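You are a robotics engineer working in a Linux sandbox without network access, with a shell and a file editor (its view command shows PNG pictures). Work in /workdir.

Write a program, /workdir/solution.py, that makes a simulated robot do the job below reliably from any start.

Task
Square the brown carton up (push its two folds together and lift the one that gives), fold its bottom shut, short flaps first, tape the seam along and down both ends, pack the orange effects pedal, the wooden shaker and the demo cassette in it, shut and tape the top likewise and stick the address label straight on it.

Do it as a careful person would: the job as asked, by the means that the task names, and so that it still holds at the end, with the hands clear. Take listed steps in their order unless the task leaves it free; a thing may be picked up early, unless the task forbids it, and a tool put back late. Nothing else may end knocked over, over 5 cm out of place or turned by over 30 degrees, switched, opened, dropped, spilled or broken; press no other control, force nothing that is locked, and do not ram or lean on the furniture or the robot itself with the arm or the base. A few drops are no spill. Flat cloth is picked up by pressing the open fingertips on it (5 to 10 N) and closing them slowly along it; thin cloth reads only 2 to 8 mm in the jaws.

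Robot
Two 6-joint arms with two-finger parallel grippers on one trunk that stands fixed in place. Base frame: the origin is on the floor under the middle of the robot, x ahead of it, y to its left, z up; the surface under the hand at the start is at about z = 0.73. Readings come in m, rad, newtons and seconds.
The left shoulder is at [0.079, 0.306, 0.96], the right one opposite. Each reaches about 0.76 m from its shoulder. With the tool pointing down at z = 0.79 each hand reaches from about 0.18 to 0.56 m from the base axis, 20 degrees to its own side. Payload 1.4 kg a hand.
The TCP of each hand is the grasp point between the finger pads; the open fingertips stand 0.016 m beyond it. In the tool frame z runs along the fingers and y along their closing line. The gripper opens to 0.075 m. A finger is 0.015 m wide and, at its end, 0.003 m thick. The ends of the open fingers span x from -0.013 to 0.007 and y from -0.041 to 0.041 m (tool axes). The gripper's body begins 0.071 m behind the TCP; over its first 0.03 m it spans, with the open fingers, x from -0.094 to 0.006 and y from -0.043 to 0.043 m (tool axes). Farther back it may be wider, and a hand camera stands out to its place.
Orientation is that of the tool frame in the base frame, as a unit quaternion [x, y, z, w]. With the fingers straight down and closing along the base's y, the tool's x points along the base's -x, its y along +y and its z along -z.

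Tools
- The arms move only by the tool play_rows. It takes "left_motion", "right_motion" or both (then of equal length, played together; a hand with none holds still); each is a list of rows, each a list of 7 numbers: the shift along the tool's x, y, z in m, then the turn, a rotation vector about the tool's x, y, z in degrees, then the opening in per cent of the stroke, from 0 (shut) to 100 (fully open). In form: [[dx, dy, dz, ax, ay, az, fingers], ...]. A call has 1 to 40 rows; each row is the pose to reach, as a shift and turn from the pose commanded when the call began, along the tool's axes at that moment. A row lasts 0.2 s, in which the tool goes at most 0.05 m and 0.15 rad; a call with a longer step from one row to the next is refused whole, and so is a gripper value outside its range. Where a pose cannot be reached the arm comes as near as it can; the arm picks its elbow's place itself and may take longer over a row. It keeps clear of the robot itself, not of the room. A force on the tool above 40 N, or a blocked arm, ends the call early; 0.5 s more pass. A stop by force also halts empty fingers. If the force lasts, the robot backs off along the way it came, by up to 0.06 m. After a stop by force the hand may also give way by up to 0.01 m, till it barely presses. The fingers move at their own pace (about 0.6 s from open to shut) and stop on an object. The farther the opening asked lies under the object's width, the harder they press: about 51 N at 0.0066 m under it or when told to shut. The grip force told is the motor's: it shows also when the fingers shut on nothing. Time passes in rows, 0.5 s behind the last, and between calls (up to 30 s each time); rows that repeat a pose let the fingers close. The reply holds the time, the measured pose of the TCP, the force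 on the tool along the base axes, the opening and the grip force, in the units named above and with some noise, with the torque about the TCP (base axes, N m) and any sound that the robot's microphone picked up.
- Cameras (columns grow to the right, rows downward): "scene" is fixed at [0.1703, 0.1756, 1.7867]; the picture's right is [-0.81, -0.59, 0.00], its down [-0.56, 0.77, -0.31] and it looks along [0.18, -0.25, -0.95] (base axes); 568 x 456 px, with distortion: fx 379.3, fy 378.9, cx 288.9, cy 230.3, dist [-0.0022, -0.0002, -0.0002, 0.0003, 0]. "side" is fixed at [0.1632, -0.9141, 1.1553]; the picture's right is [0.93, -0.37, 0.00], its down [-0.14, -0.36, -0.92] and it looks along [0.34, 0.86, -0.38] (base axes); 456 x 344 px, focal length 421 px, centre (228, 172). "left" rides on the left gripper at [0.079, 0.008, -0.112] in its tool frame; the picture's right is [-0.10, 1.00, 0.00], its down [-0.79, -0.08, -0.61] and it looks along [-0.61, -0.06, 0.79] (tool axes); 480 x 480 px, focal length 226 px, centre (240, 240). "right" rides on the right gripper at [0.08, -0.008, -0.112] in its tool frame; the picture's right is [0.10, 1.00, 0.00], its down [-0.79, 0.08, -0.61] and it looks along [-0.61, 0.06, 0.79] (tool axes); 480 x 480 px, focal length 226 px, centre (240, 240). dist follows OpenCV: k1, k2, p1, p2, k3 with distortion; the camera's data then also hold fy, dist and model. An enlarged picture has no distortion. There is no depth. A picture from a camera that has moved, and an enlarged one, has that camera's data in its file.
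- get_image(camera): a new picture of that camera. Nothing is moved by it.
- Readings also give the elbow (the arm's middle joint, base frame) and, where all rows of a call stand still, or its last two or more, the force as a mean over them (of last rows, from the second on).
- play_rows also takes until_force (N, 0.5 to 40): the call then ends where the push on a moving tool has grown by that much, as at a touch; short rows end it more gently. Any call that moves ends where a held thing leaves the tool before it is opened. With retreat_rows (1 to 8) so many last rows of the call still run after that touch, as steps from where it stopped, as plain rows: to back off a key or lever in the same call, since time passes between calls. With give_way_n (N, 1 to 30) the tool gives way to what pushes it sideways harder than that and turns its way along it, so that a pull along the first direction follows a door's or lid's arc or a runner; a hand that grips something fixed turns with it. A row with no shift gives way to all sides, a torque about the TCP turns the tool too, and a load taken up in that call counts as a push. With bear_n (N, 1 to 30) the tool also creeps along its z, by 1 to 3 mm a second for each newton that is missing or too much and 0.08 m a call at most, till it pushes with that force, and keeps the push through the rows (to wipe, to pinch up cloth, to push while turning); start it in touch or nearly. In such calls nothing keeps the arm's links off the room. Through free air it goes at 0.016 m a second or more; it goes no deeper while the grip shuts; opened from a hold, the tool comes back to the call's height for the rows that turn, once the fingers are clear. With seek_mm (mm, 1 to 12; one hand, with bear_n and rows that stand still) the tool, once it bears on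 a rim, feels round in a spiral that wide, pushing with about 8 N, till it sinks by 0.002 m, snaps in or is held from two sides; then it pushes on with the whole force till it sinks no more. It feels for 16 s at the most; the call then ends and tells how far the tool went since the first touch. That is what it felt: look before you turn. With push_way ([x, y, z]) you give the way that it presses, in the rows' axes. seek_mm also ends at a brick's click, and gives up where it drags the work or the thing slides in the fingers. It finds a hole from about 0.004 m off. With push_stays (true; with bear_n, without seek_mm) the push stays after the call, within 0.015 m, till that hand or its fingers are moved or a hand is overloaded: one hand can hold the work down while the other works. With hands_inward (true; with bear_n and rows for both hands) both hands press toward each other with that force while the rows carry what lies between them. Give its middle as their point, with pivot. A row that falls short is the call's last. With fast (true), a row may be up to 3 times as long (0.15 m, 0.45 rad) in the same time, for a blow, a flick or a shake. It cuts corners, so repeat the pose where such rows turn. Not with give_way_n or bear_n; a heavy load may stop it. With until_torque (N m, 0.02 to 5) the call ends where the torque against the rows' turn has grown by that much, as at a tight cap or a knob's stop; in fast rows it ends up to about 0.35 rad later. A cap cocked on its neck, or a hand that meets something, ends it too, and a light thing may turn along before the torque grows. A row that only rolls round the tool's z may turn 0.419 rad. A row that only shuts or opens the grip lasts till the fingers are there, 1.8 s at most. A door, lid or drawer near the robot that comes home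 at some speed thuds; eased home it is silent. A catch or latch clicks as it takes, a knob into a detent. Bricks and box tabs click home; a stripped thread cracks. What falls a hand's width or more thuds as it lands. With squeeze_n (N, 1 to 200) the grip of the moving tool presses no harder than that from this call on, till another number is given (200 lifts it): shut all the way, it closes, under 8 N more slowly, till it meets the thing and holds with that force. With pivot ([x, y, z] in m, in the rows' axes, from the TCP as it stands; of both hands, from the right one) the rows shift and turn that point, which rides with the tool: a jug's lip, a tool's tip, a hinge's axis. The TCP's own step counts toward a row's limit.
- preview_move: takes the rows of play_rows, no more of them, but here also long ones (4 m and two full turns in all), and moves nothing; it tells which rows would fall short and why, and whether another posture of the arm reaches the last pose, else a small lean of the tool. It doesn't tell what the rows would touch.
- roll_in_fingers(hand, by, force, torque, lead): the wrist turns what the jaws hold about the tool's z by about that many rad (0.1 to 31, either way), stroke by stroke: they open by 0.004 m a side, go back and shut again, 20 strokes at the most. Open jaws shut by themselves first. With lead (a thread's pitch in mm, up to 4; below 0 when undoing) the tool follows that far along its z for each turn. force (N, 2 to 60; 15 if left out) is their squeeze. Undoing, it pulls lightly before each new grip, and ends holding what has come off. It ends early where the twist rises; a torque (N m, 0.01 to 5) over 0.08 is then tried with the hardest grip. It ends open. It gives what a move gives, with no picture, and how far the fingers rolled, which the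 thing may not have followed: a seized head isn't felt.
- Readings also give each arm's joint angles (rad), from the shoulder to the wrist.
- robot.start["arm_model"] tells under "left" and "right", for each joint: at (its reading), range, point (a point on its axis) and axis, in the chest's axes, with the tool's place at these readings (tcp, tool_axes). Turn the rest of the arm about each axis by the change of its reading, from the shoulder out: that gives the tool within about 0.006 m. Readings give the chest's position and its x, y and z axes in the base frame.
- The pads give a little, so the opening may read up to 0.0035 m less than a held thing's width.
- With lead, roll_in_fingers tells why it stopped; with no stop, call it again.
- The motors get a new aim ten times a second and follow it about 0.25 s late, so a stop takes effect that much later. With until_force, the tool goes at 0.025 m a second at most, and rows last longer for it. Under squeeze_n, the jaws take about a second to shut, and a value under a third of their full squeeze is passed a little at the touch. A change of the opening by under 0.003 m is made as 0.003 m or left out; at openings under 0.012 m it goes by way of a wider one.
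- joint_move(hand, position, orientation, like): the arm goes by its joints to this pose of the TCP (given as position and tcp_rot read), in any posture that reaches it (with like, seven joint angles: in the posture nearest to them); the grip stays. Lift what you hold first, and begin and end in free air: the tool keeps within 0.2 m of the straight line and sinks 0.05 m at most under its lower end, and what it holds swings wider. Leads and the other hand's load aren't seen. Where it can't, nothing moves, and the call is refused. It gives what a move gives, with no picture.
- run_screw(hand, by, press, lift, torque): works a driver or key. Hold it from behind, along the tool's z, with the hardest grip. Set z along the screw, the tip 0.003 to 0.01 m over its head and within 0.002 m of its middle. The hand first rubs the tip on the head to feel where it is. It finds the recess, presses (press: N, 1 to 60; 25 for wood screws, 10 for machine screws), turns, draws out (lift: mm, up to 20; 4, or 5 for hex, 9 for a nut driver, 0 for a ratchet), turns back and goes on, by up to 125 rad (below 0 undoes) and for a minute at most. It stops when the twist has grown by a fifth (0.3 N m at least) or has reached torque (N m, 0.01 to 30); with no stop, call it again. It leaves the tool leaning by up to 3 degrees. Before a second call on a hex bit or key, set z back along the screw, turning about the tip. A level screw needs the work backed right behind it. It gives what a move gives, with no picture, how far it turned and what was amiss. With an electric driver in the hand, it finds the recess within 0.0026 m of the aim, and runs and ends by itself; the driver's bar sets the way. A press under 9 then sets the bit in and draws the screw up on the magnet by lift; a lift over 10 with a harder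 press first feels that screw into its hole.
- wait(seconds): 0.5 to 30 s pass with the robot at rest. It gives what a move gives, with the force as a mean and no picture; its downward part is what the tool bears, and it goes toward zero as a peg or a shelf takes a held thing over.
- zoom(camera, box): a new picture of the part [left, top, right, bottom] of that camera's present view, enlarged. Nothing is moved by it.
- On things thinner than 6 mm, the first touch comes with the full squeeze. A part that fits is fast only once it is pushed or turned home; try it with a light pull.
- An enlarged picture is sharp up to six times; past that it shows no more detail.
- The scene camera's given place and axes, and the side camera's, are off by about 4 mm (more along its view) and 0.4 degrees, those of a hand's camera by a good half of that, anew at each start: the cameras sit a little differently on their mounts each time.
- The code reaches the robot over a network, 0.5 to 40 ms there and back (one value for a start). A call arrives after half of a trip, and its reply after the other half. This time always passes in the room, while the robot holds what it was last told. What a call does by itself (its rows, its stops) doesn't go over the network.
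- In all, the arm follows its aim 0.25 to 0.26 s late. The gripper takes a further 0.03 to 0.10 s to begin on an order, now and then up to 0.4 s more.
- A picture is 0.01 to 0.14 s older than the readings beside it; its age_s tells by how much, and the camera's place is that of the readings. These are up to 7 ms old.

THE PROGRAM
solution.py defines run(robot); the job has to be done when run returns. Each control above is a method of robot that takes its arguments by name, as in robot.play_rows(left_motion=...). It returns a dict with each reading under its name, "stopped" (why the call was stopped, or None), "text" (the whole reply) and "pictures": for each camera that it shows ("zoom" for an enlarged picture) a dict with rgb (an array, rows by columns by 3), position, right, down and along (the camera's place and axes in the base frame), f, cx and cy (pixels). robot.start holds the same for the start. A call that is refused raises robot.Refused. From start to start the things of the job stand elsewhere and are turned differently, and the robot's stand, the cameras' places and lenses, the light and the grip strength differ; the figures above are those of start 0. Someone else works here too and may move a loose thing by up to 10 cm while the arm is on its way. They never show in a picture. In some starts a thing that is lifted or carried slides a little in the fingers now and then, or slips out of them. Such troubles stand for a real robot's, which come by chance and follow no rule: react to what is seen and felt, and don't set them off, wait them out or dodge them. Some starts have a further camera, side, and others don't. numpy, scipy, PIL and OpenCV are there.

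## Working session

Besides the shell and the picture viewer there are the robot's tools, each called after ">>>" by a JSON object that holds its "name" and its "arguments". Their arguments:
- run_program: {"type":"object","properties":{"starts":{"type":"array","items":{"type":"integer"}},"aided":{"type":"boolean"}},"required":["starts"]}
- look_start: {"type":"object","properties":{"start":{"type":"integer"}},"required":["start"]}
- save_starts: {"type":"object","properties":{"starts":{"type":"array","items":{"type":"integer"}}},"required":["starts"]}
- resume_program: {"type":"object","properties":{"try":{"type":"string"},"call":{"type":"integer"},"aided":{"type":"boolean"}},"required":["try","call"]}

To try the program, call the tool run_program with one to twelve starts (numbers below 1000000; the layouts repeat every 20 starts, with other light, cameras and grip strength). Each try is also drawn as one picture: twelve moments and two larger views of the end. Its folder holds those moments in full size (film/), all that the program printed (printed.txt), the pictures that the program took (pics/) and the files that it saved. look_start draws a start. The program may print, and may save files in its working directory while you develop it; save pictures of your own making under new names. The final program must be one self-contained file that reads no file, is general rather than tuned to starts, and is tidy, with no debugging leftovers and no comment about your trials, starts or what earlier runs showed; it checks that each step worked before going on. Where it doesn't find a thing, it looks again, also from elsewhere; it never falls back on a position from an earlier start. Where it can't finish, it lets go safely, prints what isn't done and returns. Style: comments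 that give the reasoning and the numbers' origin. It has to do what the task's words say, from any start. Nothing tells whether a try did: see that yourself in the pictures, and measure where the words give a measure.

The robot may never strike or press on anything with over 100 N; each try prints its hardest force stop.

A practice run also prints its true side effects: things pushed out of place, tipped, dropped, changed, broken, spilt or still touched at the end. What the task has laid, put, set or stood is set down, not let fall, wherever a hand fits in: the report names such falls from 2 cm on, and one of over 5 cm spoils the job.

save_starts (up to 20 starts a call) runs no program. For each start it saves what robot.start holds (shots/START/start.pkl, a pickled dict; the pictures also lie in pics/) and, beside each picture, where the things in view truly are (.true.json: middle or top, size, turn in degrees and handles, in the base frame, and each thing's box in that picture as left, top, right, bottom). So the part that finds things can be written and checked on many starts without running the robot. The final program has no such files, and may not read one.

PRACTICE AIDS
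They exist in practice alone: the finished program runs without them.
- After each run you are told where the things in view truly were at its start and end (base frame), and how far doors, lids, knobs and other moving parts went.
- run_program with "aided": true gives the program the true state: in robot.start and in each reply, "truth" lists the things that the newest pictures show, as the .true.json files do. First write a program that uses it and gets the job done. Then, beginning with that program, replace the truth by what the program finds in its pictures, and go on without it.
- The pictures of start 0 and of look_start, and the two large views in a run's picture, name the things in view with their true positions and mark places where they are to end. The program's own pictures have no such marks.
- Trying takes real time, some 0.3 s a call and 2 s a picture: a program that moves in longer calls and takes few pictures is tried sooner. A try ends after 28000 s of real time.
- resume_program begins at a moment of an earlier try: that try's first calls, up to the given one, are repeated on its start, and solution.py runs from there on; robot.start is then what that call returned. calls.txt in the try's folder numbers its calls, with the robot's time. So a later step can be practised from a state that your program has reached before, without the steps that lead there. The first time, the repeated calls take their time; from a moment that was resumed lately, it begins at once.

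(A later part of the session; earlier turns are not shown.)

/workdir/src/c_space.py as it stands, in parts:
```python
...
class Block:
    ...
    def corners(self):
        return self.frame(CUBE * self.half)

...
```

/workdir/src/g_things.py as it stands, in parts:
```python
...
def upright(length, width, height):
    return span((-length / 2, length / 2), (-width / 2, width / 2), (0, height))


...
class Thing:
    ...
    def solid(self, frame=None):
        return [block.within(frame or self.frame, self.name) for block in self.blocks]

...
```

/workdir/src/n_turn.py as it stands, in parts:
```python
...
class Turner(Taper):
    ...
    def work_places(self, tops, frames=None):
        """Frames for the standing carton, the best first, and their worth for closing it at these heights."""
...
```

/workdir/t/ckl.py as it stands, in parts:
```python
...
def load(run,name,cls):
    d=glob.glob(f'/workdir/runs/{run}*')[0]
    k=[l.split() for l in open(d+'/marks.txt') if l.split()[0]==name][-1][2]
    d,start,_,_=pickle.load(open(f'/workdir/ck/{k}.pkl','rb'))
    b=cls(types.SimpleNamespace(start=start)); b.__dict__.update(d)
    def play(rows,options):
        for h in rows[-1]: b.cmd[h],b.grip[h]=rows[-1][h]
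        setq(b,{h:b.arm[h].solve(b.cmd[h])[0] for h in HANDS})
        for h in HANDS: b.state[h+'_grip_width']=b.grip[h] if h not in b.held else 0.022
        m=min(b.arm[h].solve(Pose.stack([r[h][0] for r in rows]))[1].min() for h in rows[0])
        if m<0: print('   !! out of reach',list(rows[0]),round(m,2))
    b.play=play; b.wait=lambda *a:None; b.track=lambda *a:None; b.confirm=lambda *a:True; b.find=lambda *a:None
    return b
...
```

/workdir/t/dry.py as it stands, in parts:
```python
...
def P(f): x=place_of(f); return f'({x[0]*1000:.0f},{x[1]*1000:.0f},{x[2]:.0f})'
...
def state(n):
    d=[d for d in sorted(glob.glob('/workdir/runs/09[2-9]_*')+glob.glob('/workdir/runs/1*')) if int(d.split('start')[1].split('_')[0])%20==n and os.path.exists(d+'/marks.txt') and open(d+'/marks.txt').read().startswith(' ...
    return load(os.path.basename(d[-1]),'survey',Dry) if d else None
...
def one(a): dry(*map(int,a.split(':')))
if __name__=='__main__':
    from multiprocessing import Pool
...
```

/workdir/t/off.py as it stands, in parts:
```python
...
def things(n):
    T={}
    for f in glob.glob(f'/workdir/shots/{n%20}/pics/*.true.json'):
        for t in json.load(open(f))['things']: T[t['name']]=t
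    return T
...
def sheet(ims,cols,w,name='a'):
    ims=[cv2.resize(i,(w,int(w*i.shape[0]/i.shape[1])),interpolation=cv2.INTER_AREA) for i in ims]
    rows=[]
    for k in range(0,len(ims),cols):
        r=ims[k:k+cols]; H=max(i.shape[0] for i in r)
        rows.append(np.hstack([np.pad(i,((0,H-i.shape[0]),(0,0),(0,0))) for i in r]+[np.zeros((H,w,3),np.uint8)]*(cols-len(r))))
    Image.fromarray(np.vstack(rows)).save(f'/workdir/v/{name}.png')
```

>>> {"name": "run_program", "arguments": {"starts": [1,6,11,12,13,14,16,17], "aided": true}}

```text
start 1: the program ran to its end; ended at 89 s after 66 calls; force stops 0; side effects: none; picture: runs/094_start1/film.png
truly, at the start (base frame, m): brown carton middle [0.369, -0.127, 0.732], turned -85.0 degrees; orange effects pedal middle [0.484, 0.063, 0.749], turned 8.0 degrees; brown carton inside top [0.324, -0.13, 0.808], turned -85.0 degrees; wooden shaker middle [0.323, 0.118, 0.748], turned 21.0 degrees; demo cassette middle [0.591, -0.09, 0.765], turned -116.0 degrees; address label middle [0.591, 0.115, 0.805], turned -70.0 degrees; brown carton front bottom flap middle [0.28, -0.134, 0.732], turned to 0.0 degrees (shut 90.0, open 0.0); brown carton left bottom flap middle [0.282, -0.104, 0.738], turned to 0.0 degrees (shut 90.0, open 0.0); brown carton left wall middle [0.366, -0.097, 0.738], turned to 2.0 degrees (shut 90.0, open 0.0); brown carton back bottom flap middle [0.293, -0.283, 0.741], turned to 0.0 degrees (shut 90.0, open 0.0); woofer ring middle [0.365, 0.295, 0.735], turned -90.0 degrees; brown carton back wall middle [0.381, -0.276, 0.741], turned to 178.0 degrees (shut 90.0, open 0.0); brown carton right bottom flap middle [0.299, -0.313, 0.734], turned to -0.0 degrees (shut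 90.0, open 0.0); brown carton left top flap middle [0.451, -0.089, 0.738], turned to 0.0 degrees (shut 90.0, open 0.0); brown carton front top flap middle [0.457, -0.119, 0.732], turned to 0.0 degrees (shut 90.0, open 0.0); brown carton back top flap middle [0.47, -0.268, 0.741], turned to 0.0 degrees (shut 90.0, open 0.0)
truly, at the end (base frame, m): brown carton middle [0.369, -0.127, 0.732], turned -85.0 degrees; orange effects pedal middle [0.484, 0.063, 0.749], turned 8.0 degrees; brown carton inside top [0.324, -0.13, 0.808], turned -85.0 degrees; wooden shaker middle [0.323, 0.118, 0.748], turned 21.0 degrees; demo cassette middle [0.591, -0.09, 0.765], turned -116.0 degrees; address label middle [0.591, 0.115, 0.805], turned -70.0 degrees; woofer ring middle [0.365, 0.295, 0.735], turned -90.0 degrees; woofer middle [0.365, 0.415, 0.759], turned -90.0 degrees; brown carton right bottom flap middle [0.299, -0.313, 0.734], turned to -0.0 degrees (shut 90.0, open 0.0); brown carton back bottom flap middle [0.293, -0.283, 0.741], turned to 0.0 degrees (shut 90.0, open 0.0); brown carton back wall middle [0.381, -0.276, 0.741], turned to 178.0 degrees (shut 90.0, open 0.0); red tape gun middle [0.491, -0.503, 0.759], turned 4.0 degrees; grey baffle middle [0.54, 0.288, 0.741], turned 0.0 degrees; brown carton back top flap middle [0.47, -0.268, 0.741], turned to 0.0 degrees (shut 90.0, open 0.0); plywood frame middle [0.54, 0.435, 0.742], turned 0.0 degrees; brown carton front bottom flap middle [0.28, -0.134, 0.732], turned to 0.0 degrees (shut 90.0, open 0.0)
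truly, parts that move: brown carton front bottom flap turns from 90 (shut) to 0 (open) degrees: 0 at the start, 0 to 0 on the way, 0 at the end; brown carton left bottom flap turns from 90 (shut) to 0 (open) degrees: 0 at the start, 0 to 0 on the way, 0 at the end; brown carton left wall turns from 90 (shut) to 0 (open) degrees: 2 at the start, 2 to 2 on the way, 2 at the end; brown carton back bottom flap turns from 90 (shut) to 0 (open) degrees: 0 at the start, 0 to 0 on the way, 0 at the end; brown carton back wall turns from 90 (shut) to 0 (open) degrees: 178 at the start, 178 to 178 on the way, 178 at the end; brown carton right bottom flap turns from 90 (shut) to 0 (open) degrees: -0 at the start, -0 to -0 on the way, -0 at the end; brown carton left top flap turns from 90 (shut) to 0 (open) degrees: 0 at the start, 0 to 0 on the way, 0 at the end; brown carton front top flap turns from 90 (shut) to 0 (open) degrees: 0 at the start, 0 to 0 on the way, 0 at the end

start 6: the program ran to its end; ended at 96 s after 65 calls; force stops 0; side effects: none; picture: runs/094_start6/film.png
truly, at the start (base frame, m): brown carton middle [0.387, -0.152, 0.732], turned -118.0 degrees; orange effects pedal middle [0.282, 0.041, 0.749], turned -116.0 degrees; brown carton inside top [0.347, -0.131, 0.808], turned -118.0 degrees; wooden shaker middle [0.301, 0.171, 0.748], turned 129.0 degrees; demo cassette middle [0.56, -0.266, 0.765], turned -91.0 degrees; address label middle [0.473, 0.094, 0.805], turned -119.0 degrees; brown carton back wall middle [0.317, -0.284, 0.741], turned to 178.0 degrees (shut 90.0, open 0.0); brown carton back top flap middle [0.396, -0.326, 0.741], turned to 0.0 degrees (shut 90.0, open 0.0); brown carton back bottom flap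 middle [0.238, -0.243, 0.741], turned to 0.0 degrees (shut 90.0, open 0.0); brown carton front top flap middle [0.465, -0.193, 0.732], turned to 0.0 degrees (shut 90.0, open 0.0); brown carton left wall middle [0.401, -0.125, 0.738], turned to 2.0 degrees (shut 90.0, open 0.0); brown carton left top flap middle [0.476, -0.164, 0.738], turned to 0.0 degrees (shut 90.0, open 0.0); brown carton front bottom flap middle [0.308, -0.11, 0.732], turned to 0.0 degrees (shut 90.0, open 0.0); brown carton left bottom flap middle [0.325, -0.085, 0.738], turned to 0.0 degrees (shut 90.0, open 0.0); red tape gun middle [0.432, -0.489, 0.759], turned 20.0 degrees; label feeder middle [0.496, 0.081, 0.767], turned -119.0 degrees
truly, at the end (base frame, m): brown carton middle [0.387, -0.152, 0.732], turned -118.0 degrees; orange effects pedal middle [0.282, 0.041, 0.749], turned -116.0 degrees; brown carton inside top [0.347, -0.131, 0.808], turned -118.0 degrees; wooden shaker middle [0.301, 0.171, 0.748], turned 129.0 degrees; demo cassette middle [0.56, -0.266, 0.765], turned -91.0 degrees; address label middle [0.473, 0.094, 0.805], turned -119.0 degrees; woofer ring middle [0.315, 0.295, 0.735], turned -90.0 degrees; woofer middle [0.315, 0.415, 0.759], turned -90.0 degrees; grey baffle middle [0.49, 0.288, 0.741], turned 0.0 degrees; plywood frame middle [0.49, 0.435, 0.742], turned 0.0 degrees; label feeder middle [0.496, 0.081, 0.767], turned -119.0 degrees; red tape gun middle [0.432, -0.489, 0.759], turned 20.0 degrees; brown carton right bottom flap middle [0.228, -0.271, 0.734], turned to -0.0 degrees (shut 90.0, open 0.0); brown carton back wall middle [0.317, -0.284, 0.741], turned to 178.0 degrees (shut 90.0, open 0.0); brown carton back top flap middle [0.396, -0.326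, 0.741], turned to 0.0 degrees (shut 90.0, open 0.0); brown carton back bottom flap middle [0.238, -0.243, 0.741], turned to 0.0 degrees (shut 90.0, open 0.0)
truly, parts that move: brown carton back wall turns from 90 (shut) to 0 (open) degrees: 178 at the start, 178 to 178 on the way, 178 at the end; brown carton back top flap turns from 90 (shut) to 0 (open) degrees: 0 at the start, 0 to 0 on the way, 0 at the end; brown carton back bottom flap turns from 90 (shut) to 0 (open) degrees: 0 at the start, 0 to 0 on the way, 0 at the end; brown carton front top flap turns from 90 (shut) to 0 (open) degrees: 0 at the start, 0 to 0 on the way, 0 at the end; brown carton left wall turns from 90 (shut) to 0 (open) degrees: 2 at the start, 2 to 2 on the way, 2 at the end; brown carton left top flap turns from 90 (shut) to 0 (open) degrees: 0 at the start, 0 to 0 on the way, 0 at the end; brown carton front bottom flap turns from 90 (shut) to 0 (open) degrees: 0 at the start, 0 to 0 on the way, 0 at the end; brown carton left bottom flap turns from 90 (shut) to 0 (open) degrees: 0 at the start, 0 to 0 on the way, 0 at the end

start 11: the program ran to its end; ended at 90 s after 65 calls; force stops 0; side effects: none; picture: runs/094_start11/film.png
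truly, at the start (base frame, m): brown carton middle [0.322, -0.175, 0.732], turned -111.0 degrees; orange effects pedal middle [0.229, 0.046, 0.749], turned 14.0 degrees; brown carton inside top [0.28, -0.159, 0.808], turned -111.0 degrees; wooden shaker middle [0.363, 0.065, 0.748], turned 113.0 degrees; demo cassette middle [0.503, -0.174, 0.765], turned -85.0 degrees; address label middle [0.483, 0.016, 0.805], turned -101.0 degrees; brown carton left wall middle [0.333, -0.147, 0.738], turned to 2.0 degrees (shut 90.0, open 0.0); brown carton back wall middle [0.268, -0.315, 0.741], turned to 178.0 degrees (shut 90.0, open 0.0); brown carton front top flap middle [0.405, -0.206, 0.732], turned to 0.0 degrees (shut 90.0, open 0.0); brown carton left top flap middle [0.412, -0.177, 0.738], turned to 0.0 degrees (shut 90.0, open 0.0); brown carton back top flap middle [0.351, -0.346, 0.741], turned to 0.0 degrees (shut 90.0, open 0.0); brown carton front bottom flap middle [0.239, -0.143, 0.732], turned to 0.0 degrees (shut 90.0, open 0.0); brown carton left bottom flap middle [0.253, -0.116, 0.738], turned to 0.0 degrees (shut 90.0, open 0.0); brown carton right wall middle [0.258, -0.343, 0.734], turned to 2.0 degrees (shut 90.0, open 0.0); brown carton back bottom flap middle [0.185, -0.283, 0.741], turned to 0.0 degrees (shut 90.0, open 0.0); brown carton right top flap middle [0.337, -0.373, 0.734], turned to -0.0 degrees (shut 90.0, open 0.0)
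truly, at the end (base frame, m): orange effects pedal middle [0.229, 0.046, 0.749], turned 14.0 degrees; brown carton inside top [0.28, -0.159, 0.808], turned -111.0 degrees; wooden shaker middle [0.363, 0.065, 0.748], turned 113.0 degrees; demo cassette middle [0.503, -0.174, 0.765], turned -85.0 degrees; address label middle [0.483, 0.016, 0.805], turned -101.0 degrees; brown carton right wall middle [0.258, -0.343, 0.734], turned to 2.0 degrees (shut 90.0, open 0.0); brown carton right bottom flap middle [0.178, -0.313, 0.734], turned to -0.0 degrees (shut 90.0, open 0.0); brown carton back wall middle [0.268, -0.315, 0.741], turned to 178.0 degrees (shut 90.0, open 0.0); brown carton back bottom flap middle [0.185, -0.283, 0.741], turned to 0.0 degrees (shut 90.0, open 0.0); woofer middle [0.265, 0.365, 0.759], turned -90.0 degrees; brown carton right top flap middle [0.337, -0.373, 0.734], turned to -0.0 degrees (shut 90.0, open 0.0); plywood frame middle [0.44, 0.385, 0.742], turned 0.0 degrees; grey baffle middle [0.44, 0.238, 0.741], turned 0.0 degrees; woofer ring middle [0.265, 0.245, 0.735], turned -90.0 degrees; brown carton back top flap middle [0.351, -0.346, 0.741], turned to 0.0 degrees (shut 90.0, open 0.0); red tape gun middle [0.41, -0.518, 0.759], turned 20.0 degrees
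truly, parts that move: brown carton left wall turns from 90 (shut) to 0 (open) degrees: 2 at the start, 2 to 2 on the way, 2 at the end; brown carton back wall turns from 90 (shut) to 0 (open) degrees: 178 at the start, 178 to 178 on the way, 178 at the end; brown carton front top flap turns from 90 (shut) to 0 (open) degrees: 0 at the start, 0 to 0 on the way, 0 at the end; brown carton left top flap turns from 90 (shut) to 0 (open) degrees: 0 at the start, 0 to 0 on the way, 0 at the end; brown carton back top flap turns from 90 (shut) to 0 (open) degrees: 0 at the start, 0 to 0 on the way, 0 at the end; brown carton front bottom flap turns from 90 (shut) to 0 (open) degrees: 0 at the start, 0 to 0 on the way, 0 at the end; brown carton left bottom flap turns from 90 (shut) to 0 (open) degrees: 0 at the start, 0 to 0 on the way, 0 at the end; brown carton right wall turns from 90 (shut) to 0 (open) degrees: 2 at the start, 2 to 2 on the way, 2 at the end

start 12: the program ran to its end; ended at 80 s after 65 calls; force stops 0; side effects: none; picture: runs/094_start12/film.png
truly, at the start (base frame, m): brown carton middle [0.478, -0.008, 0.732], turned -123.0 degrees; orange effects pedal middle [0.617, -0.136, 0.749], turned 33.0 degrees; brown carton inside top [0.441, 0.016, 0.808], turned -123.0 degrees; wooden shaker middle [0.561, 0.253, 0.748], turned -28.0 degrees; demo cassette middle [0.53, -0.227, 0.765], turned -114.0 degrees; address label middle [0.646, 0.128, 0.805], turned -152.0 degrees; brown carton back bottom flap middle [0.322, -0.085, 0.741], turned to 0.0 degrees (shut 90.0, open 0.0); brown carton right bottom flap middle [0.308, -0.112, 0.734], turned to -0.0 degrees (shut 90.0, open 0.0); brown carton back wall middle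 [0.396, -0.133, 0.741], turned to 178.0 degrees (shut 90.0, open 0.0); brown carton back top flap middle [0.47, -0.182, 0.741], turned to 0.0 degrees (shut 90.0, open 0.0); red tape gun middle [0.267, -0.332, 0.759], turned -45.0 degrees; brown carton front bottom flap middle [0.404, 0.041, 0.732], turned to 0.0 degrees (shut 90.0, open 0.0); brown carton left bottom flap middle [0.424, 0.064, 0.738], turned to 0.0 degrees (shut 90.0, open 0.0); brown carton left wall middle [0.495, 0.017, 0.738], turned to 2.0 degrees (shut 90.0, open 0.0); brown carton front top flap middle [0.552, -0.057, 0.732], turned to 0.0 degrees (shut 90.0, open 0.0); brown carton left top flap middle [0.566, -0.029, 0.738], turned to 0.0 degrees (shut 90.0, open 0.0)
truly, at the end (base frame, m): brown carton middle [0.478, -0.008, 0.732], turned -123.0 degrees; orange effects pedal middle [0.617, -0.136, 0.749], turned 33.0 degrees; brown carton inside top [0.441, 0.016, 0.808], turned -123.0 degrees; wooden shaker middle [0.561, 0.253, 0.748], turned -28.0 degrees; demo cassette middle [0.53, -0.227, 0.765], turned -114.0 degrees; address label middle [0.646, 0.128, 0.805], turned -152.0 degrees; red tape gun middle [0.267, -0.332, 0.759], turned -45.0 degrees
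truly, parts that move: brown carton back bottom flap turns from 90 (shut) to 0 (open) degrees: 0 at the start, 0 to 0 on the way, 0 at the end; brown carton right bottom flap turns from 90 (shut) to 0 (open) degrees: -0 at the start, -0 to -0 on the way, -0 at the end; brown carton back wall turns from 90 (shut) to 0 (open) degrees: 178 at the start, 178 to 178 on the way, 178 at the end; brown carton back top flap turns from 90 (shut) to 0 (open) degrees: 0 at the start, 0 to 0 on the way, 0 at the end; brown carton front bottom flap turns from 90 (shut) to 0 (open) degrees: 0 at the start, 0 to 0 on the way, 0 at the end; brown carton left bottom flap turns from 90 (shut) to 0 (open) degrees: 0 at the start, 0 to 0 on the way, 0 at the end; brown carton left wall turns from 90 (shut) to 0 (open) degrees: 2 at the start, 2 to 2 on the way, 2 at the end; brown carton front top flap turns from 90 (shut) to 0 (open) degrees: 0 at the start, 0 to 0 on the way, 0 at the end

start 13: the program ran to its end; ended at 86 s after 65 calls; force stops 0; side effects: none; picture: runs/094_start13/film.png
truly, at the start (base frame, m): brown carton middle [0.274, -0.117, 0.732], turned -71.0 degrees; orange effects pedal middle [0.52, -0.047, 0.749], turned -163.0 degrees; brown carton inside top [0.231, -0.131, 0.808], turned -71.0 degrees; wooden shaker middle [0.259, 0.141, 0.748], turned 177.0 degrees; demo cassette middle [0.518, -0.237, 0.765], turned -68.0 degrees; address label middle [0.455, 0.132, 0.805], turned -78.0 degrees; brown carton back wall middle [0.322, -0.258, 0.741], turned to 178.0 degrees (shut 90.0, open 0.0); brown carton right wall middle [0.332, -0.287, 0.734], turned to 2.0 degrees (shut 90.0, open 0.0); brown carton back top flap middle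 [0.406, -0.23, 0.741], turned to 0.0 degrees (shut 90.0, open 0.0); brown carton right top flap middle [0.412, -0.259, 0.734], turned to -0.0 degrees (shut 90.0, open 0.0); brown carton back bottom flap middle [0.238, -0.287, 0.741], turned to 0.0 degrees (shut 90.0, open 0.0); brown carton right bottom flap middle [0.252, -0.314, 0.734], turned to -0.0 degrees (shut 90.0, open 0.0); red tape gun middle [0.397, -0.5, 0.759], turned 0.0 degrees; brown carton left top flap middle [0.344, -0.061, 0.738], turned to 0.0 degrees (shut 90.0, open 0.0); brown carton left wall middle [0.264, -0.088, 0.738], turned to 2.0 degrees (shut 90.0, open 0.0); brown carton front top flap middle [0.358, -0.088, 0.732], turned to 0.0 degrees (shut 90.0, open 0.0)
truly, at the end (base frame, m): brown carton middle [0.274, -0.117, 0.732], turned -71.0 degrees; orange effects pedal middle [0.52, -0.047, 0.749], turned -163.0 degrees; brown carton inside top [0.231, -0.131, 0.808], turned -71.0 degrees; wooden shaker middle [0.259, 0.141, 0.748], turned 177.0 degrees; demo cassette middle [0.518, -0.237, 0.765], turned -68.0 degrees; address label middle [0.455, 0.132, 0.805], turned -78.0 degrees; woofer middle [0.265, 0.415, 0.759], turned -90.0 degrees; plywood frame middle [0.44, 0.435, 0.742], turned 0.0 degrees; woofer ring middle [0.265, 0.295, 0.735], turned -90.0 degrees; grey baffle middle [0.44, 0.288, 0.741], turned 0.0 degrees; speaker back panel middle [0.42, 0.615, 0.788], turned -90.0 degrees; red tape gun middle [0.397, -0.5, 0.759], turned 0.0 degrees; label feeder middle [0.481, 0.137, 0.767], turned -78.0 degrees; oak parts strip middle [0.275, 0.685, 0.736], turned -90.0 degrees; brown carton right bottom flap middle [0.252, -0.314, 0.734], turned to -0.0 degrees (shut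 90.0, open 0.0); brown carton back bottom flap middle [0.238, -0.287, 0.741], turned to 0.0 degrees (shut 90.0, open 0.0)
truly, parts that move: brown carton back wall turns from 90 (shut) to 0 (open) degrees: 178 at the start, 178 to 178 on the way, 178 at the end; brown carton right wall turns from 90 (shut) to 0 (open) degrees: 2 at the start, 2 to 2 on the way, 2 at the end; brown carton back top flap turns from 90 (shut) to 0 (open) degrees: 0 at the start, 0 to 0 on the way, 0 at the end; brown carton right top flap turns from 90 (shut) to 0 (open) degrees: -0 at the start, -0 to -0 on the way, -0 at the end; brown carton back bottom flap turns from 90 (shut) to 0 (open) degrees: 0 at the start, 0 to 0 on the way, 0 at the end; brown carton right bottom flap turns from 90 (shut) to 0 (open) degrees: -0 at the start, -0 to -0 on the way, -0 at the end; brown carton left top flap turns from 90 (shut) to 0 (open) degrees: 0 at the start, 0 to 0 on the way, 0 at the end; brown carton left wall turns from 90 (shut) to 0 (open) degrees: 2 at the start, 2 to 2 on the way, 2 at the end

start 14: the program ran to its end; ended at 85 s after 66 calls; force stops 0; side effects: none; picture: runs/094_start14/film.png
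truly, at the start (base frame, m): orange effects pedal middle [0.265, -0.007, 0.749], turned -65.0 degrees; brown carton inside top [0.285, -0.19, 0.808], turned -80.0 degrees; wooden shaker middle [0.383, 0.045, 0.748], turned 15.0 degrees; demo cassette middle [0.527, -0.177, 0.765], turned -92.0 degrees; address label middle [0.479, 0.037, 0.805], turned -77.0 degrees; woofer middle [0.265, 0.365, 0.759], turned -90.0 degrees; brass thumb nut middle [0.3, 0.463, 0.737], turned -90.0 degrees; brown carton back bottom flap middle [0.267, -0.345, 0.741], turned to 0.0 degrees (shut 90.0, open 0.0); brown carton back wall middle [0.354, -0.33, 0.741], turned to 178.0 degrees (shut 90.0, open 0.0); brass thumb nut middle [0.245, 0.463, 0.737], turned -90.0 degrees; brown carton front bottom flap middle [0.242, -0.197, 0.732], turned to 0.0 degrees (shut 90.0, open 0.0); brown carton left bottom flap middle [0.24, -0.167, 0.738], turned to 0.0 degrees (shut 90.0, open 0.0); brown carton left wall middle [0.324, -0.152, 0.738], turned to 2.0 degrees (shut 90.0, open 0.0); brown carton right bottom flap middle [0.276, -0.374, 0.734], turned to -0.0 degrees (shut 90.0, open 0.0); plywood frame middle [0.44, 0.385, 0.742], turned 0.0 degrees; brown carton back top flap middle [0.442, -0.315, 0.741], turned to 0.0 degrees (shut 90.0, open 0.0)
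truly, at the end (base frame, m): brown carton middle [0.329, -0.182, 0.732], turned -80.0 degrees; orange effects pedal middle [0.265, -0.007, 0.749], turned -65.0 degrees; brown carton inside top [0.285, -0.19, 0.808], turned -80.0 degrees; wooden shaker middle [0.383, 0.045, 0.748], turned 15.0 degrees; demo cassette middle [0.527, -0.177, 0.765], turned -92.0 degrees; address label middle [0.479, 0.037, 0.805], turned -77.0 degrees; woofer middle [0.265, 0.365, 0.759], turned -90.0 degrees; plywood frame middle [0.44, 0.385, 0.742], turned 0.0 degrees; brass thumb nut middle [0.3, 0.463, 0.737], turned -90.0 degrees; brass thumb nut middle [0.245, 0.463, 0.737], turned -90.0 degrees; speaker back panel middle [0.42, 0.565, 0.788], turned -90.0 degrees; woofer ring middle [0.265, 0.245, 0.735], turned -90.0 degrees; brown carton back bottom flap middle [0.267, -0.345, 0.741], turned to 0.0 degrees (shut 90.0, open 0.0); grey baffle middle [0.44, 0.238, 0.741], turned 0.0 degrees; brown carton right bottom flap middle [0.276, -0.374, 0.734], turned to -0.0 degrees (shut 90.0, open 0.0); brown carton back wall middle [0.354, -0.33, 0.741], turned to 178.0 degrees (shut 90.0, open 0.0)
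truly, parts that move: brown carton back bottom flap turns from 90 (shut) to 0 (open) degrees: 0 at the start, 0 to 0 on the way, 0 at the end; brown carton back wall turns from 90 (shut) to 0 (open) degrees: 178 at the start, 178 to 178 on the way, 178 at the end; brown carton front bottom flap turns from 90 (shut) to 0 (open) degrees: 0 at the start, 0 to 0 on the way, 0 at the end; brown carton left bottom flap turns from 90 (shut) to 0 (open) degrees: 0 at the start, 0 to 0 on the way, 0 at the end; brown carton left wall turns from 90 (shut) to 0 (open) degrees: 2 at the start, 2 to 2 on the way, 2 at the end; brown carton right bottom flap turns from 90 (shut) to 0 (open) degrees: -0 at the start, -0 to -0 on the way, -0 at the end; brown carton back top flap turns from 90 (shut) to 0 (open) degrees: 0 at the start, 0 to 0 on the way, 0 at the end; brown carton front top flap turns from 90 (shut) to 0 (open) degrees: 0 at the start, 0 to 0 on the way, 0 at the end

start 16: the program ran to its end; ended at 94 s after 66 calls; force stops 0; side effects: none; picture: runs/094_start16/film.png
truly, at the start (base frame, m): brown carton middle [0.292, -0.272, 0.732], turned -58.0 degrees; orange effects pedal middle [0.363, 0.024, 0.749], turned 142.0 degrees; brown carton inside top [0.254, -0.296, 0.808], turned -58.0 degrees; wooden shaker middle [0.2, 0.025, 0.748], turned 0.0 degrees; demo cassette middle [0.511, -0.192, 0.765], turned -98.0 degrees; address label middle [0.468, -0.037, 0.805], turned -97.0 degrees; woofer middle [0.265, 0.315, 0.759], turned -90.0 degrees; brass thumb nut middle [0.3, 0.413, 0.737], turned -90.0 degrees; brass thumb nut middle [0.245, 0.413, 0.737], turned -90.0 degrees; plywood frame middle [0.44, 0.335, 0.742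], turned 0.0 degrees; woofer ring middle [0.265, 0.195, 0.735], turned -90.0 degrees; speaker back panel middle [0.42, 0.515, 0.788], turned -90.0 degrees; brown carton left wall middle [0.276, -0.247, 0.738], turned to 2.0 degrees (shut 90.0, open 0.0); brown carton left bottom flap middle [0.204, -0.291, 0.738], turned to 0.0 degrees (shut 90.0, open 0.0); brown carton front bottom flap middle [0.216, -0.319, 0.732], turned to 0.0 degrees (shut 90.0, open 0.0); grey baffle middle [0.44, 0.188, 0.741], turned 0.0 degrees
truly, at the end (base frame, m): brown carton middle [0.292, -0.272, 0.732], turned -58.0 degrees; orange effects pedal middle [0.363, 0.024, 0.749], turned 142.0 degrees; brown carton inside top [0.254, -0.296, 0.808], turned -58.0 degrees; wooden shaker middle [0.2, 0.025, 0.748], turned 0.0 degrees; demo cassette middle [0.511, -0.192, 0.765], turned -98.0 degrees; address label middle [0.468, -0.037, 0.805], turned -97.0 degrees; brass thumb nut middle [0.3, 0.413, 0.737], turned -90.0 degrees; woofer middle [0.265, 0.315, 0.759], turned -90.0 degrees; plywood frame middle [0.44, 0.335, 0.742], turned 0.0 degrees; brass thumb nut middle [0.245, 0.413, 0.737], turned -90.0 degrees; speaker back panel middle [0.42, 0.515, 0.788], turned -90.0 degrees; red tape gun middle [0.371, -0.581, 0.759], turned 10.0 degrees; brown carton back bottom flap middle [0.295, -0.446, 0.741], turned to 0.0 degrees (shut 90.0, open 0.0); brown carton right bottom flap middle [0.314, -0.47, 0.734], turned to -0.0 degrees (shut 90.0, open 0.0); oak parts strip middle [0.275, 0.585, 0.736], turned -90.0 degrees; brown carton back wall middle [0.371, -0.4, 0.741], turned to 178.0 degrees (shut 90.0, open 0.0)
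truly, parts that move: brown carton left wall turns from 90 (shut) to 0 (open) degrees: 2 at the start, 2 to 2 on the way, 2 at the end; brown carton left bottom flap turns from 90 (shut) to 0 (open) degrees: 0 at the start, 0 to 0 on the way, 0 at the end; brown carton front bottom flap turns from 90 (shut) to 0 (open) degrees: 0 at the start, 0 to 0 on the way, 0 at the end; brown carton left top flap turns from 90 (shut) to 0 (open) degrees: 0 at the start, 0 to 0 on the way, 0 at the end; brown carton front top flap turns from 90 (shut) to 0 (open) degrees: 0 at the start, 0 to 0 on the way, 0 at the end; brown carton back wall turns from 90 (shut) to 0 (open) degrees: 178 at the start, 178 to 178 on the way, 178 at the end; brown carton back bottom flap turns from 90 (shut) to 0 (open) degrees: 0 at the start, 0 to 0 on the way, 0 at the end; brown carton right bottom flap turns from 90 (shut) to 0 (open) degrees: -0 at the start, -0 to -0 on the way, -0 at the end

start 17: the program ran to its end; ended at 97 s after 66 calls; force stops 0; side effects: none; picture: runs/094_start17/film.png
truly, at the start (base frame, m): brown carton middle [0.375, -0.135, 0.732], turned -90.0 degrees; orange effects pedal middle [0.347, 0.056, 0.749], turned -94.0 degrees; brown carton inside top [0.33, -0.135, 0.808], turned -90.0 degrees; wooden shaker middle [0.286, 0.142, 0.748], turned 99.0 degrees; demo cassette middle [0.565, -0.21, 0.765], turned -88.0 degrees; address label middle [0.5, 0.105, 0.805], turned -90.0 degrees; label feeder middle [0.526, 0.105, 0.767], turned -90.0 degrees; brown carton back bottom flap middle [0.286, -0.285, 0.741], turned to 0.0 degrees (shut 90.0, open 0.0); woofer ring middle [0.315, 0.295, 0.735], turned -90.0 degrees; brown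 carton back wall middle [0.375, -0.285, 0.741], turned to 178.0 degrees (shut 90.0, open 0.0); brown carton right bottom flap middle [0.29, -0.315, 0.734], turned to -0.0 degrees (shut 90.0, open 0.0); brown carton right wall middle [0.375, -0.315, 0.734], turned to 2.0 degrees (shut 90.0, open 0.0); brown carton left bottom flap middle [0.29, -0.105, 0.738], turned to 0.0 degrees (shut 90.0, open 0.0); brown carton left wall middle [0.375, -0.105, 0.738], turned to 2.0 degrees (shut 90.0, open 0.0); brown carton front bottom flap middle [0.286, -0.135, 0.732], turned to 0.0 degrees (shut 90.0, open 0.0); brown carton back top flap middle [0.464, -0.285, 0.741], turned to 0.0 degrees (shut 90.0, open 0.0)
truly, at the end (base frame, m): brown carton middle [0.375, -0.135, 0.732], turned -90.0 degrees; orange effects pedal middle [0.347, 0.056, 0.749], turned -94.0 degrees; brown carton inside top [0.33, -0.135, 0.808], turned -90.0 degrees; wooden shaker middle [0.286, 0.142, 0.748], turned 99.0 degrees; demo cassette middle [0.565, -0.21, 0.765], turned -88.0 degrees; address label middle [0.5, 0.105, 0.805], turned -90.0 degrees; woofer middle [0.315, 0.415, 0.759], turned -90.0 degrees; woofer ring middle [0.315, 0.295, 0.735], turned -90.0 degrees; plywood frame middle [0.49, 0.435, 0.742], turned 0.0 degrees; grey baffle middle [0.49, 0.288, 0.741], turned 0.0 degrees; speaker back panel middle [0.47, 0.615, 0.788], turned -90.0 degrees; label feeder middle [0.526, 0.105, 0.767], turned -90.0 degrees; brown carton right bottom flap middle [0.29, -0.315, 0.734], turned to -0.0 degrees (shut 90.0, open 0.0); brown carton back bottom flap middle [0.286, -0.285, 0.741], turned to 0.0 degrees (shut 90.0, open 0.0)
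truly, parts that move: brown carton back bottom flap turns from 90 (shut) to 0 (open) degrees: 0 at the start, 0 to 0 on the way, 0 at the end; brown carton back wall turns from 90 (shut) to 0 (open) degrees: 178 at the start, 178 to 178 on the way, 178 at the end; brown carton right bottom flap turns from 90 (shut) to 0 (open) degrees: -0 at the start, -0 to -0 on the way, -0 at the end; brown carton right wall turns from 90 (shut) to 0 (open) degrees: 2 at the start, 2 to 2 on the way, 2 at the end; brown carton left bottom flap turns from 90 (shut) to 0 (open) degrees: 0 at the start, 0 to 0 on the way, 0 at the end; brown carton left wall turns from 90 (shut) to 0 (open) degrees: 2 at the start, 2 to 2 on the way, 2 at the end; brown carton front bottom flap turns from 90 (shut) to 0 (open) degrees: 0 at the start, 0 to 0 on the way, 0 at the end; brown carton back top flap turns from 90 (shut) to 0 (open) degrees: 0 at the start, 0 to 0 on the way, 0 at the end
```

```bash
cd /workdir/t && cat > map.py <<'EOF'
from dry import *
def draw(b,title='',extra=(),S=420):
    im=np.full((int(0.85*S),int(1.15*S),3),255,np.uint8)
    px=lambda p:(np.column_stack([(0.42-p[:,1])*S,(0.85-p[:,0])*S])*16).astype(np.int32)
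    def poly(p,c,fill=False):
        h=cv2.convexHull(px(p))
        cv2.fillConvexPoly(im,h,c,cv2.LINE_AA,4) if fill else cv2.polylines(im,[h],True,c,1,cv2.LINE_AA,4)
    poly(b.ground.rim,(215,235,215),True)
    for k in b.ground.blocks: poly(k.corners(),(150,150,150),k.name!='sign')
    poly(b.trunk[0].corners(),(0,0,0),True)
    for t,c in zip(b.things.values(),[(170,120,60),(255,130,0),(0,0,255),(220,0,0),(0,0,0),(200,170,0)]):
        if t.frame is not None:
            for k in t.solid(): poly(k.corners(),c,t.name!='label')
    for p,c in extra: poly(p,c)
    cv2.putText(im,title,(4,18),0,0.6,(0,0,0),2)
    return im
if __name__=='__main__':
    ims=[]
    for n in range(20):
        b=state(n); f,w=b.work_places((FIRST_TOP,SECOND_TOP))
        ims.append(draw(b,f'{n} {w[0]:.2f} {P(f[0])}',[(f[0](upright(.217,.157,.1).corners()),(200,0,200))]))
    sheet(ims,4,480)
EOF
(timeout 550 python3 map.py &) ; timeout 570 python3 dry.py 1 6 11 12 13 14 16 17; sleep 20; ls -la ../v/a.png
```

```text
6:0 BAD 12s |square [spread -0.49] FAILED square spread spread arrange: there is no room for the hands @(387,-151,-118)
   !! out of reach ['right'] -0.43
   !! out of reach ['right'] -0.37
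1:0 BAD 56s |square ssette:r4.46->(520,-200,-60) pe gun:r-0.52->(680,-120,15) |stand @(380,-240,-66) |seal1 FAILED tape tape fetch shift: the tape gun can't be moved @(380,-240,-66)
12:0 BAD 14s |square ssette:r4.1->(460,-340,45) FAILED spread arrange put_aside shift: the tape gun can't be moved @(478,-8,-123)
11:0 BAD 78s |square [spread 0.12] ssette:r4.2->(560,-260,-90) |stand @(400,-220,-62) |turn drag->(400,-200,-62) @(400,-200,-62) |pedal  pedal:l2.98->(280,140,90) |cassette FAILED <lambda> pack fetch shift: the cassette can't be moved @(400,-200,-62)
13:0 BAD 35s |square pe gun:r4.25->(360,-580,15) |stand [stand_up -0.17] FAILED stand stand_up stand_up arrange: there is no room for the hands @(339,-194,-71)
14:0 BAD 17s |square  pedal:l4.06->(260,-20,-60) FAILED spread arrange put_aside shift: the tape gun can't be moved @(331,-183,-80)
   !! out of reach ['right'] -0.43
   !! out of reach ['right'] -0.37
16:0 BAD 55s |square ssette:r4.46->(520,-200,-60) pe gun:r-0.52->(680,-120,15) |stand @(380,-240,-66) |seal1 FAILED tape tape fetch shift: the tape gun can't be moved @(380,-240,-66)
17:0 ok 81s |square  pedal:l4.24->(280,40,-75) |stand @(400,-260,-62) |seal1 pe gun:r3.91->(400,-540,30) |turn drag->(420,-260,-62) @(420,-260,-62) |shaker shaker:l3.94->(280,140,75) |cassette ssette:r1.94->(360,-20,-15) |tidy pe gun:r3.0->(422,-527,9)
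-rw-r--r-- 1 agent agent 889103 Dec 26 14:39 ../v/a.png
```

```bash
cd /workdir/t && pkill -f map.py; sed -i "s|d=glob.glob(f'/workdir/runs/{run}\*')\[0\]$|d=sorted(glob.glob(f'/workdir/runs/{run}*'))[0]|" ckl.py && (timeout 300 python3 dry.py 1 &) ; time timeout 550 python3 map.py
```

```text
1:0 BAD 55s |stand @(440,-200,-58) |seal1 pe gun:r3.97->(480,-500,45) |turn drag->(440,-180,-54) @(440,-180,-54) |pedal  pedal:l3.04->(460,80,45) |cassette FAILED <lambda> pack fetch shift: the cassette can't be moved @(440,-180,-54)
real	2m32.573s
user	2m27.962s
sys	0m3.015s
```

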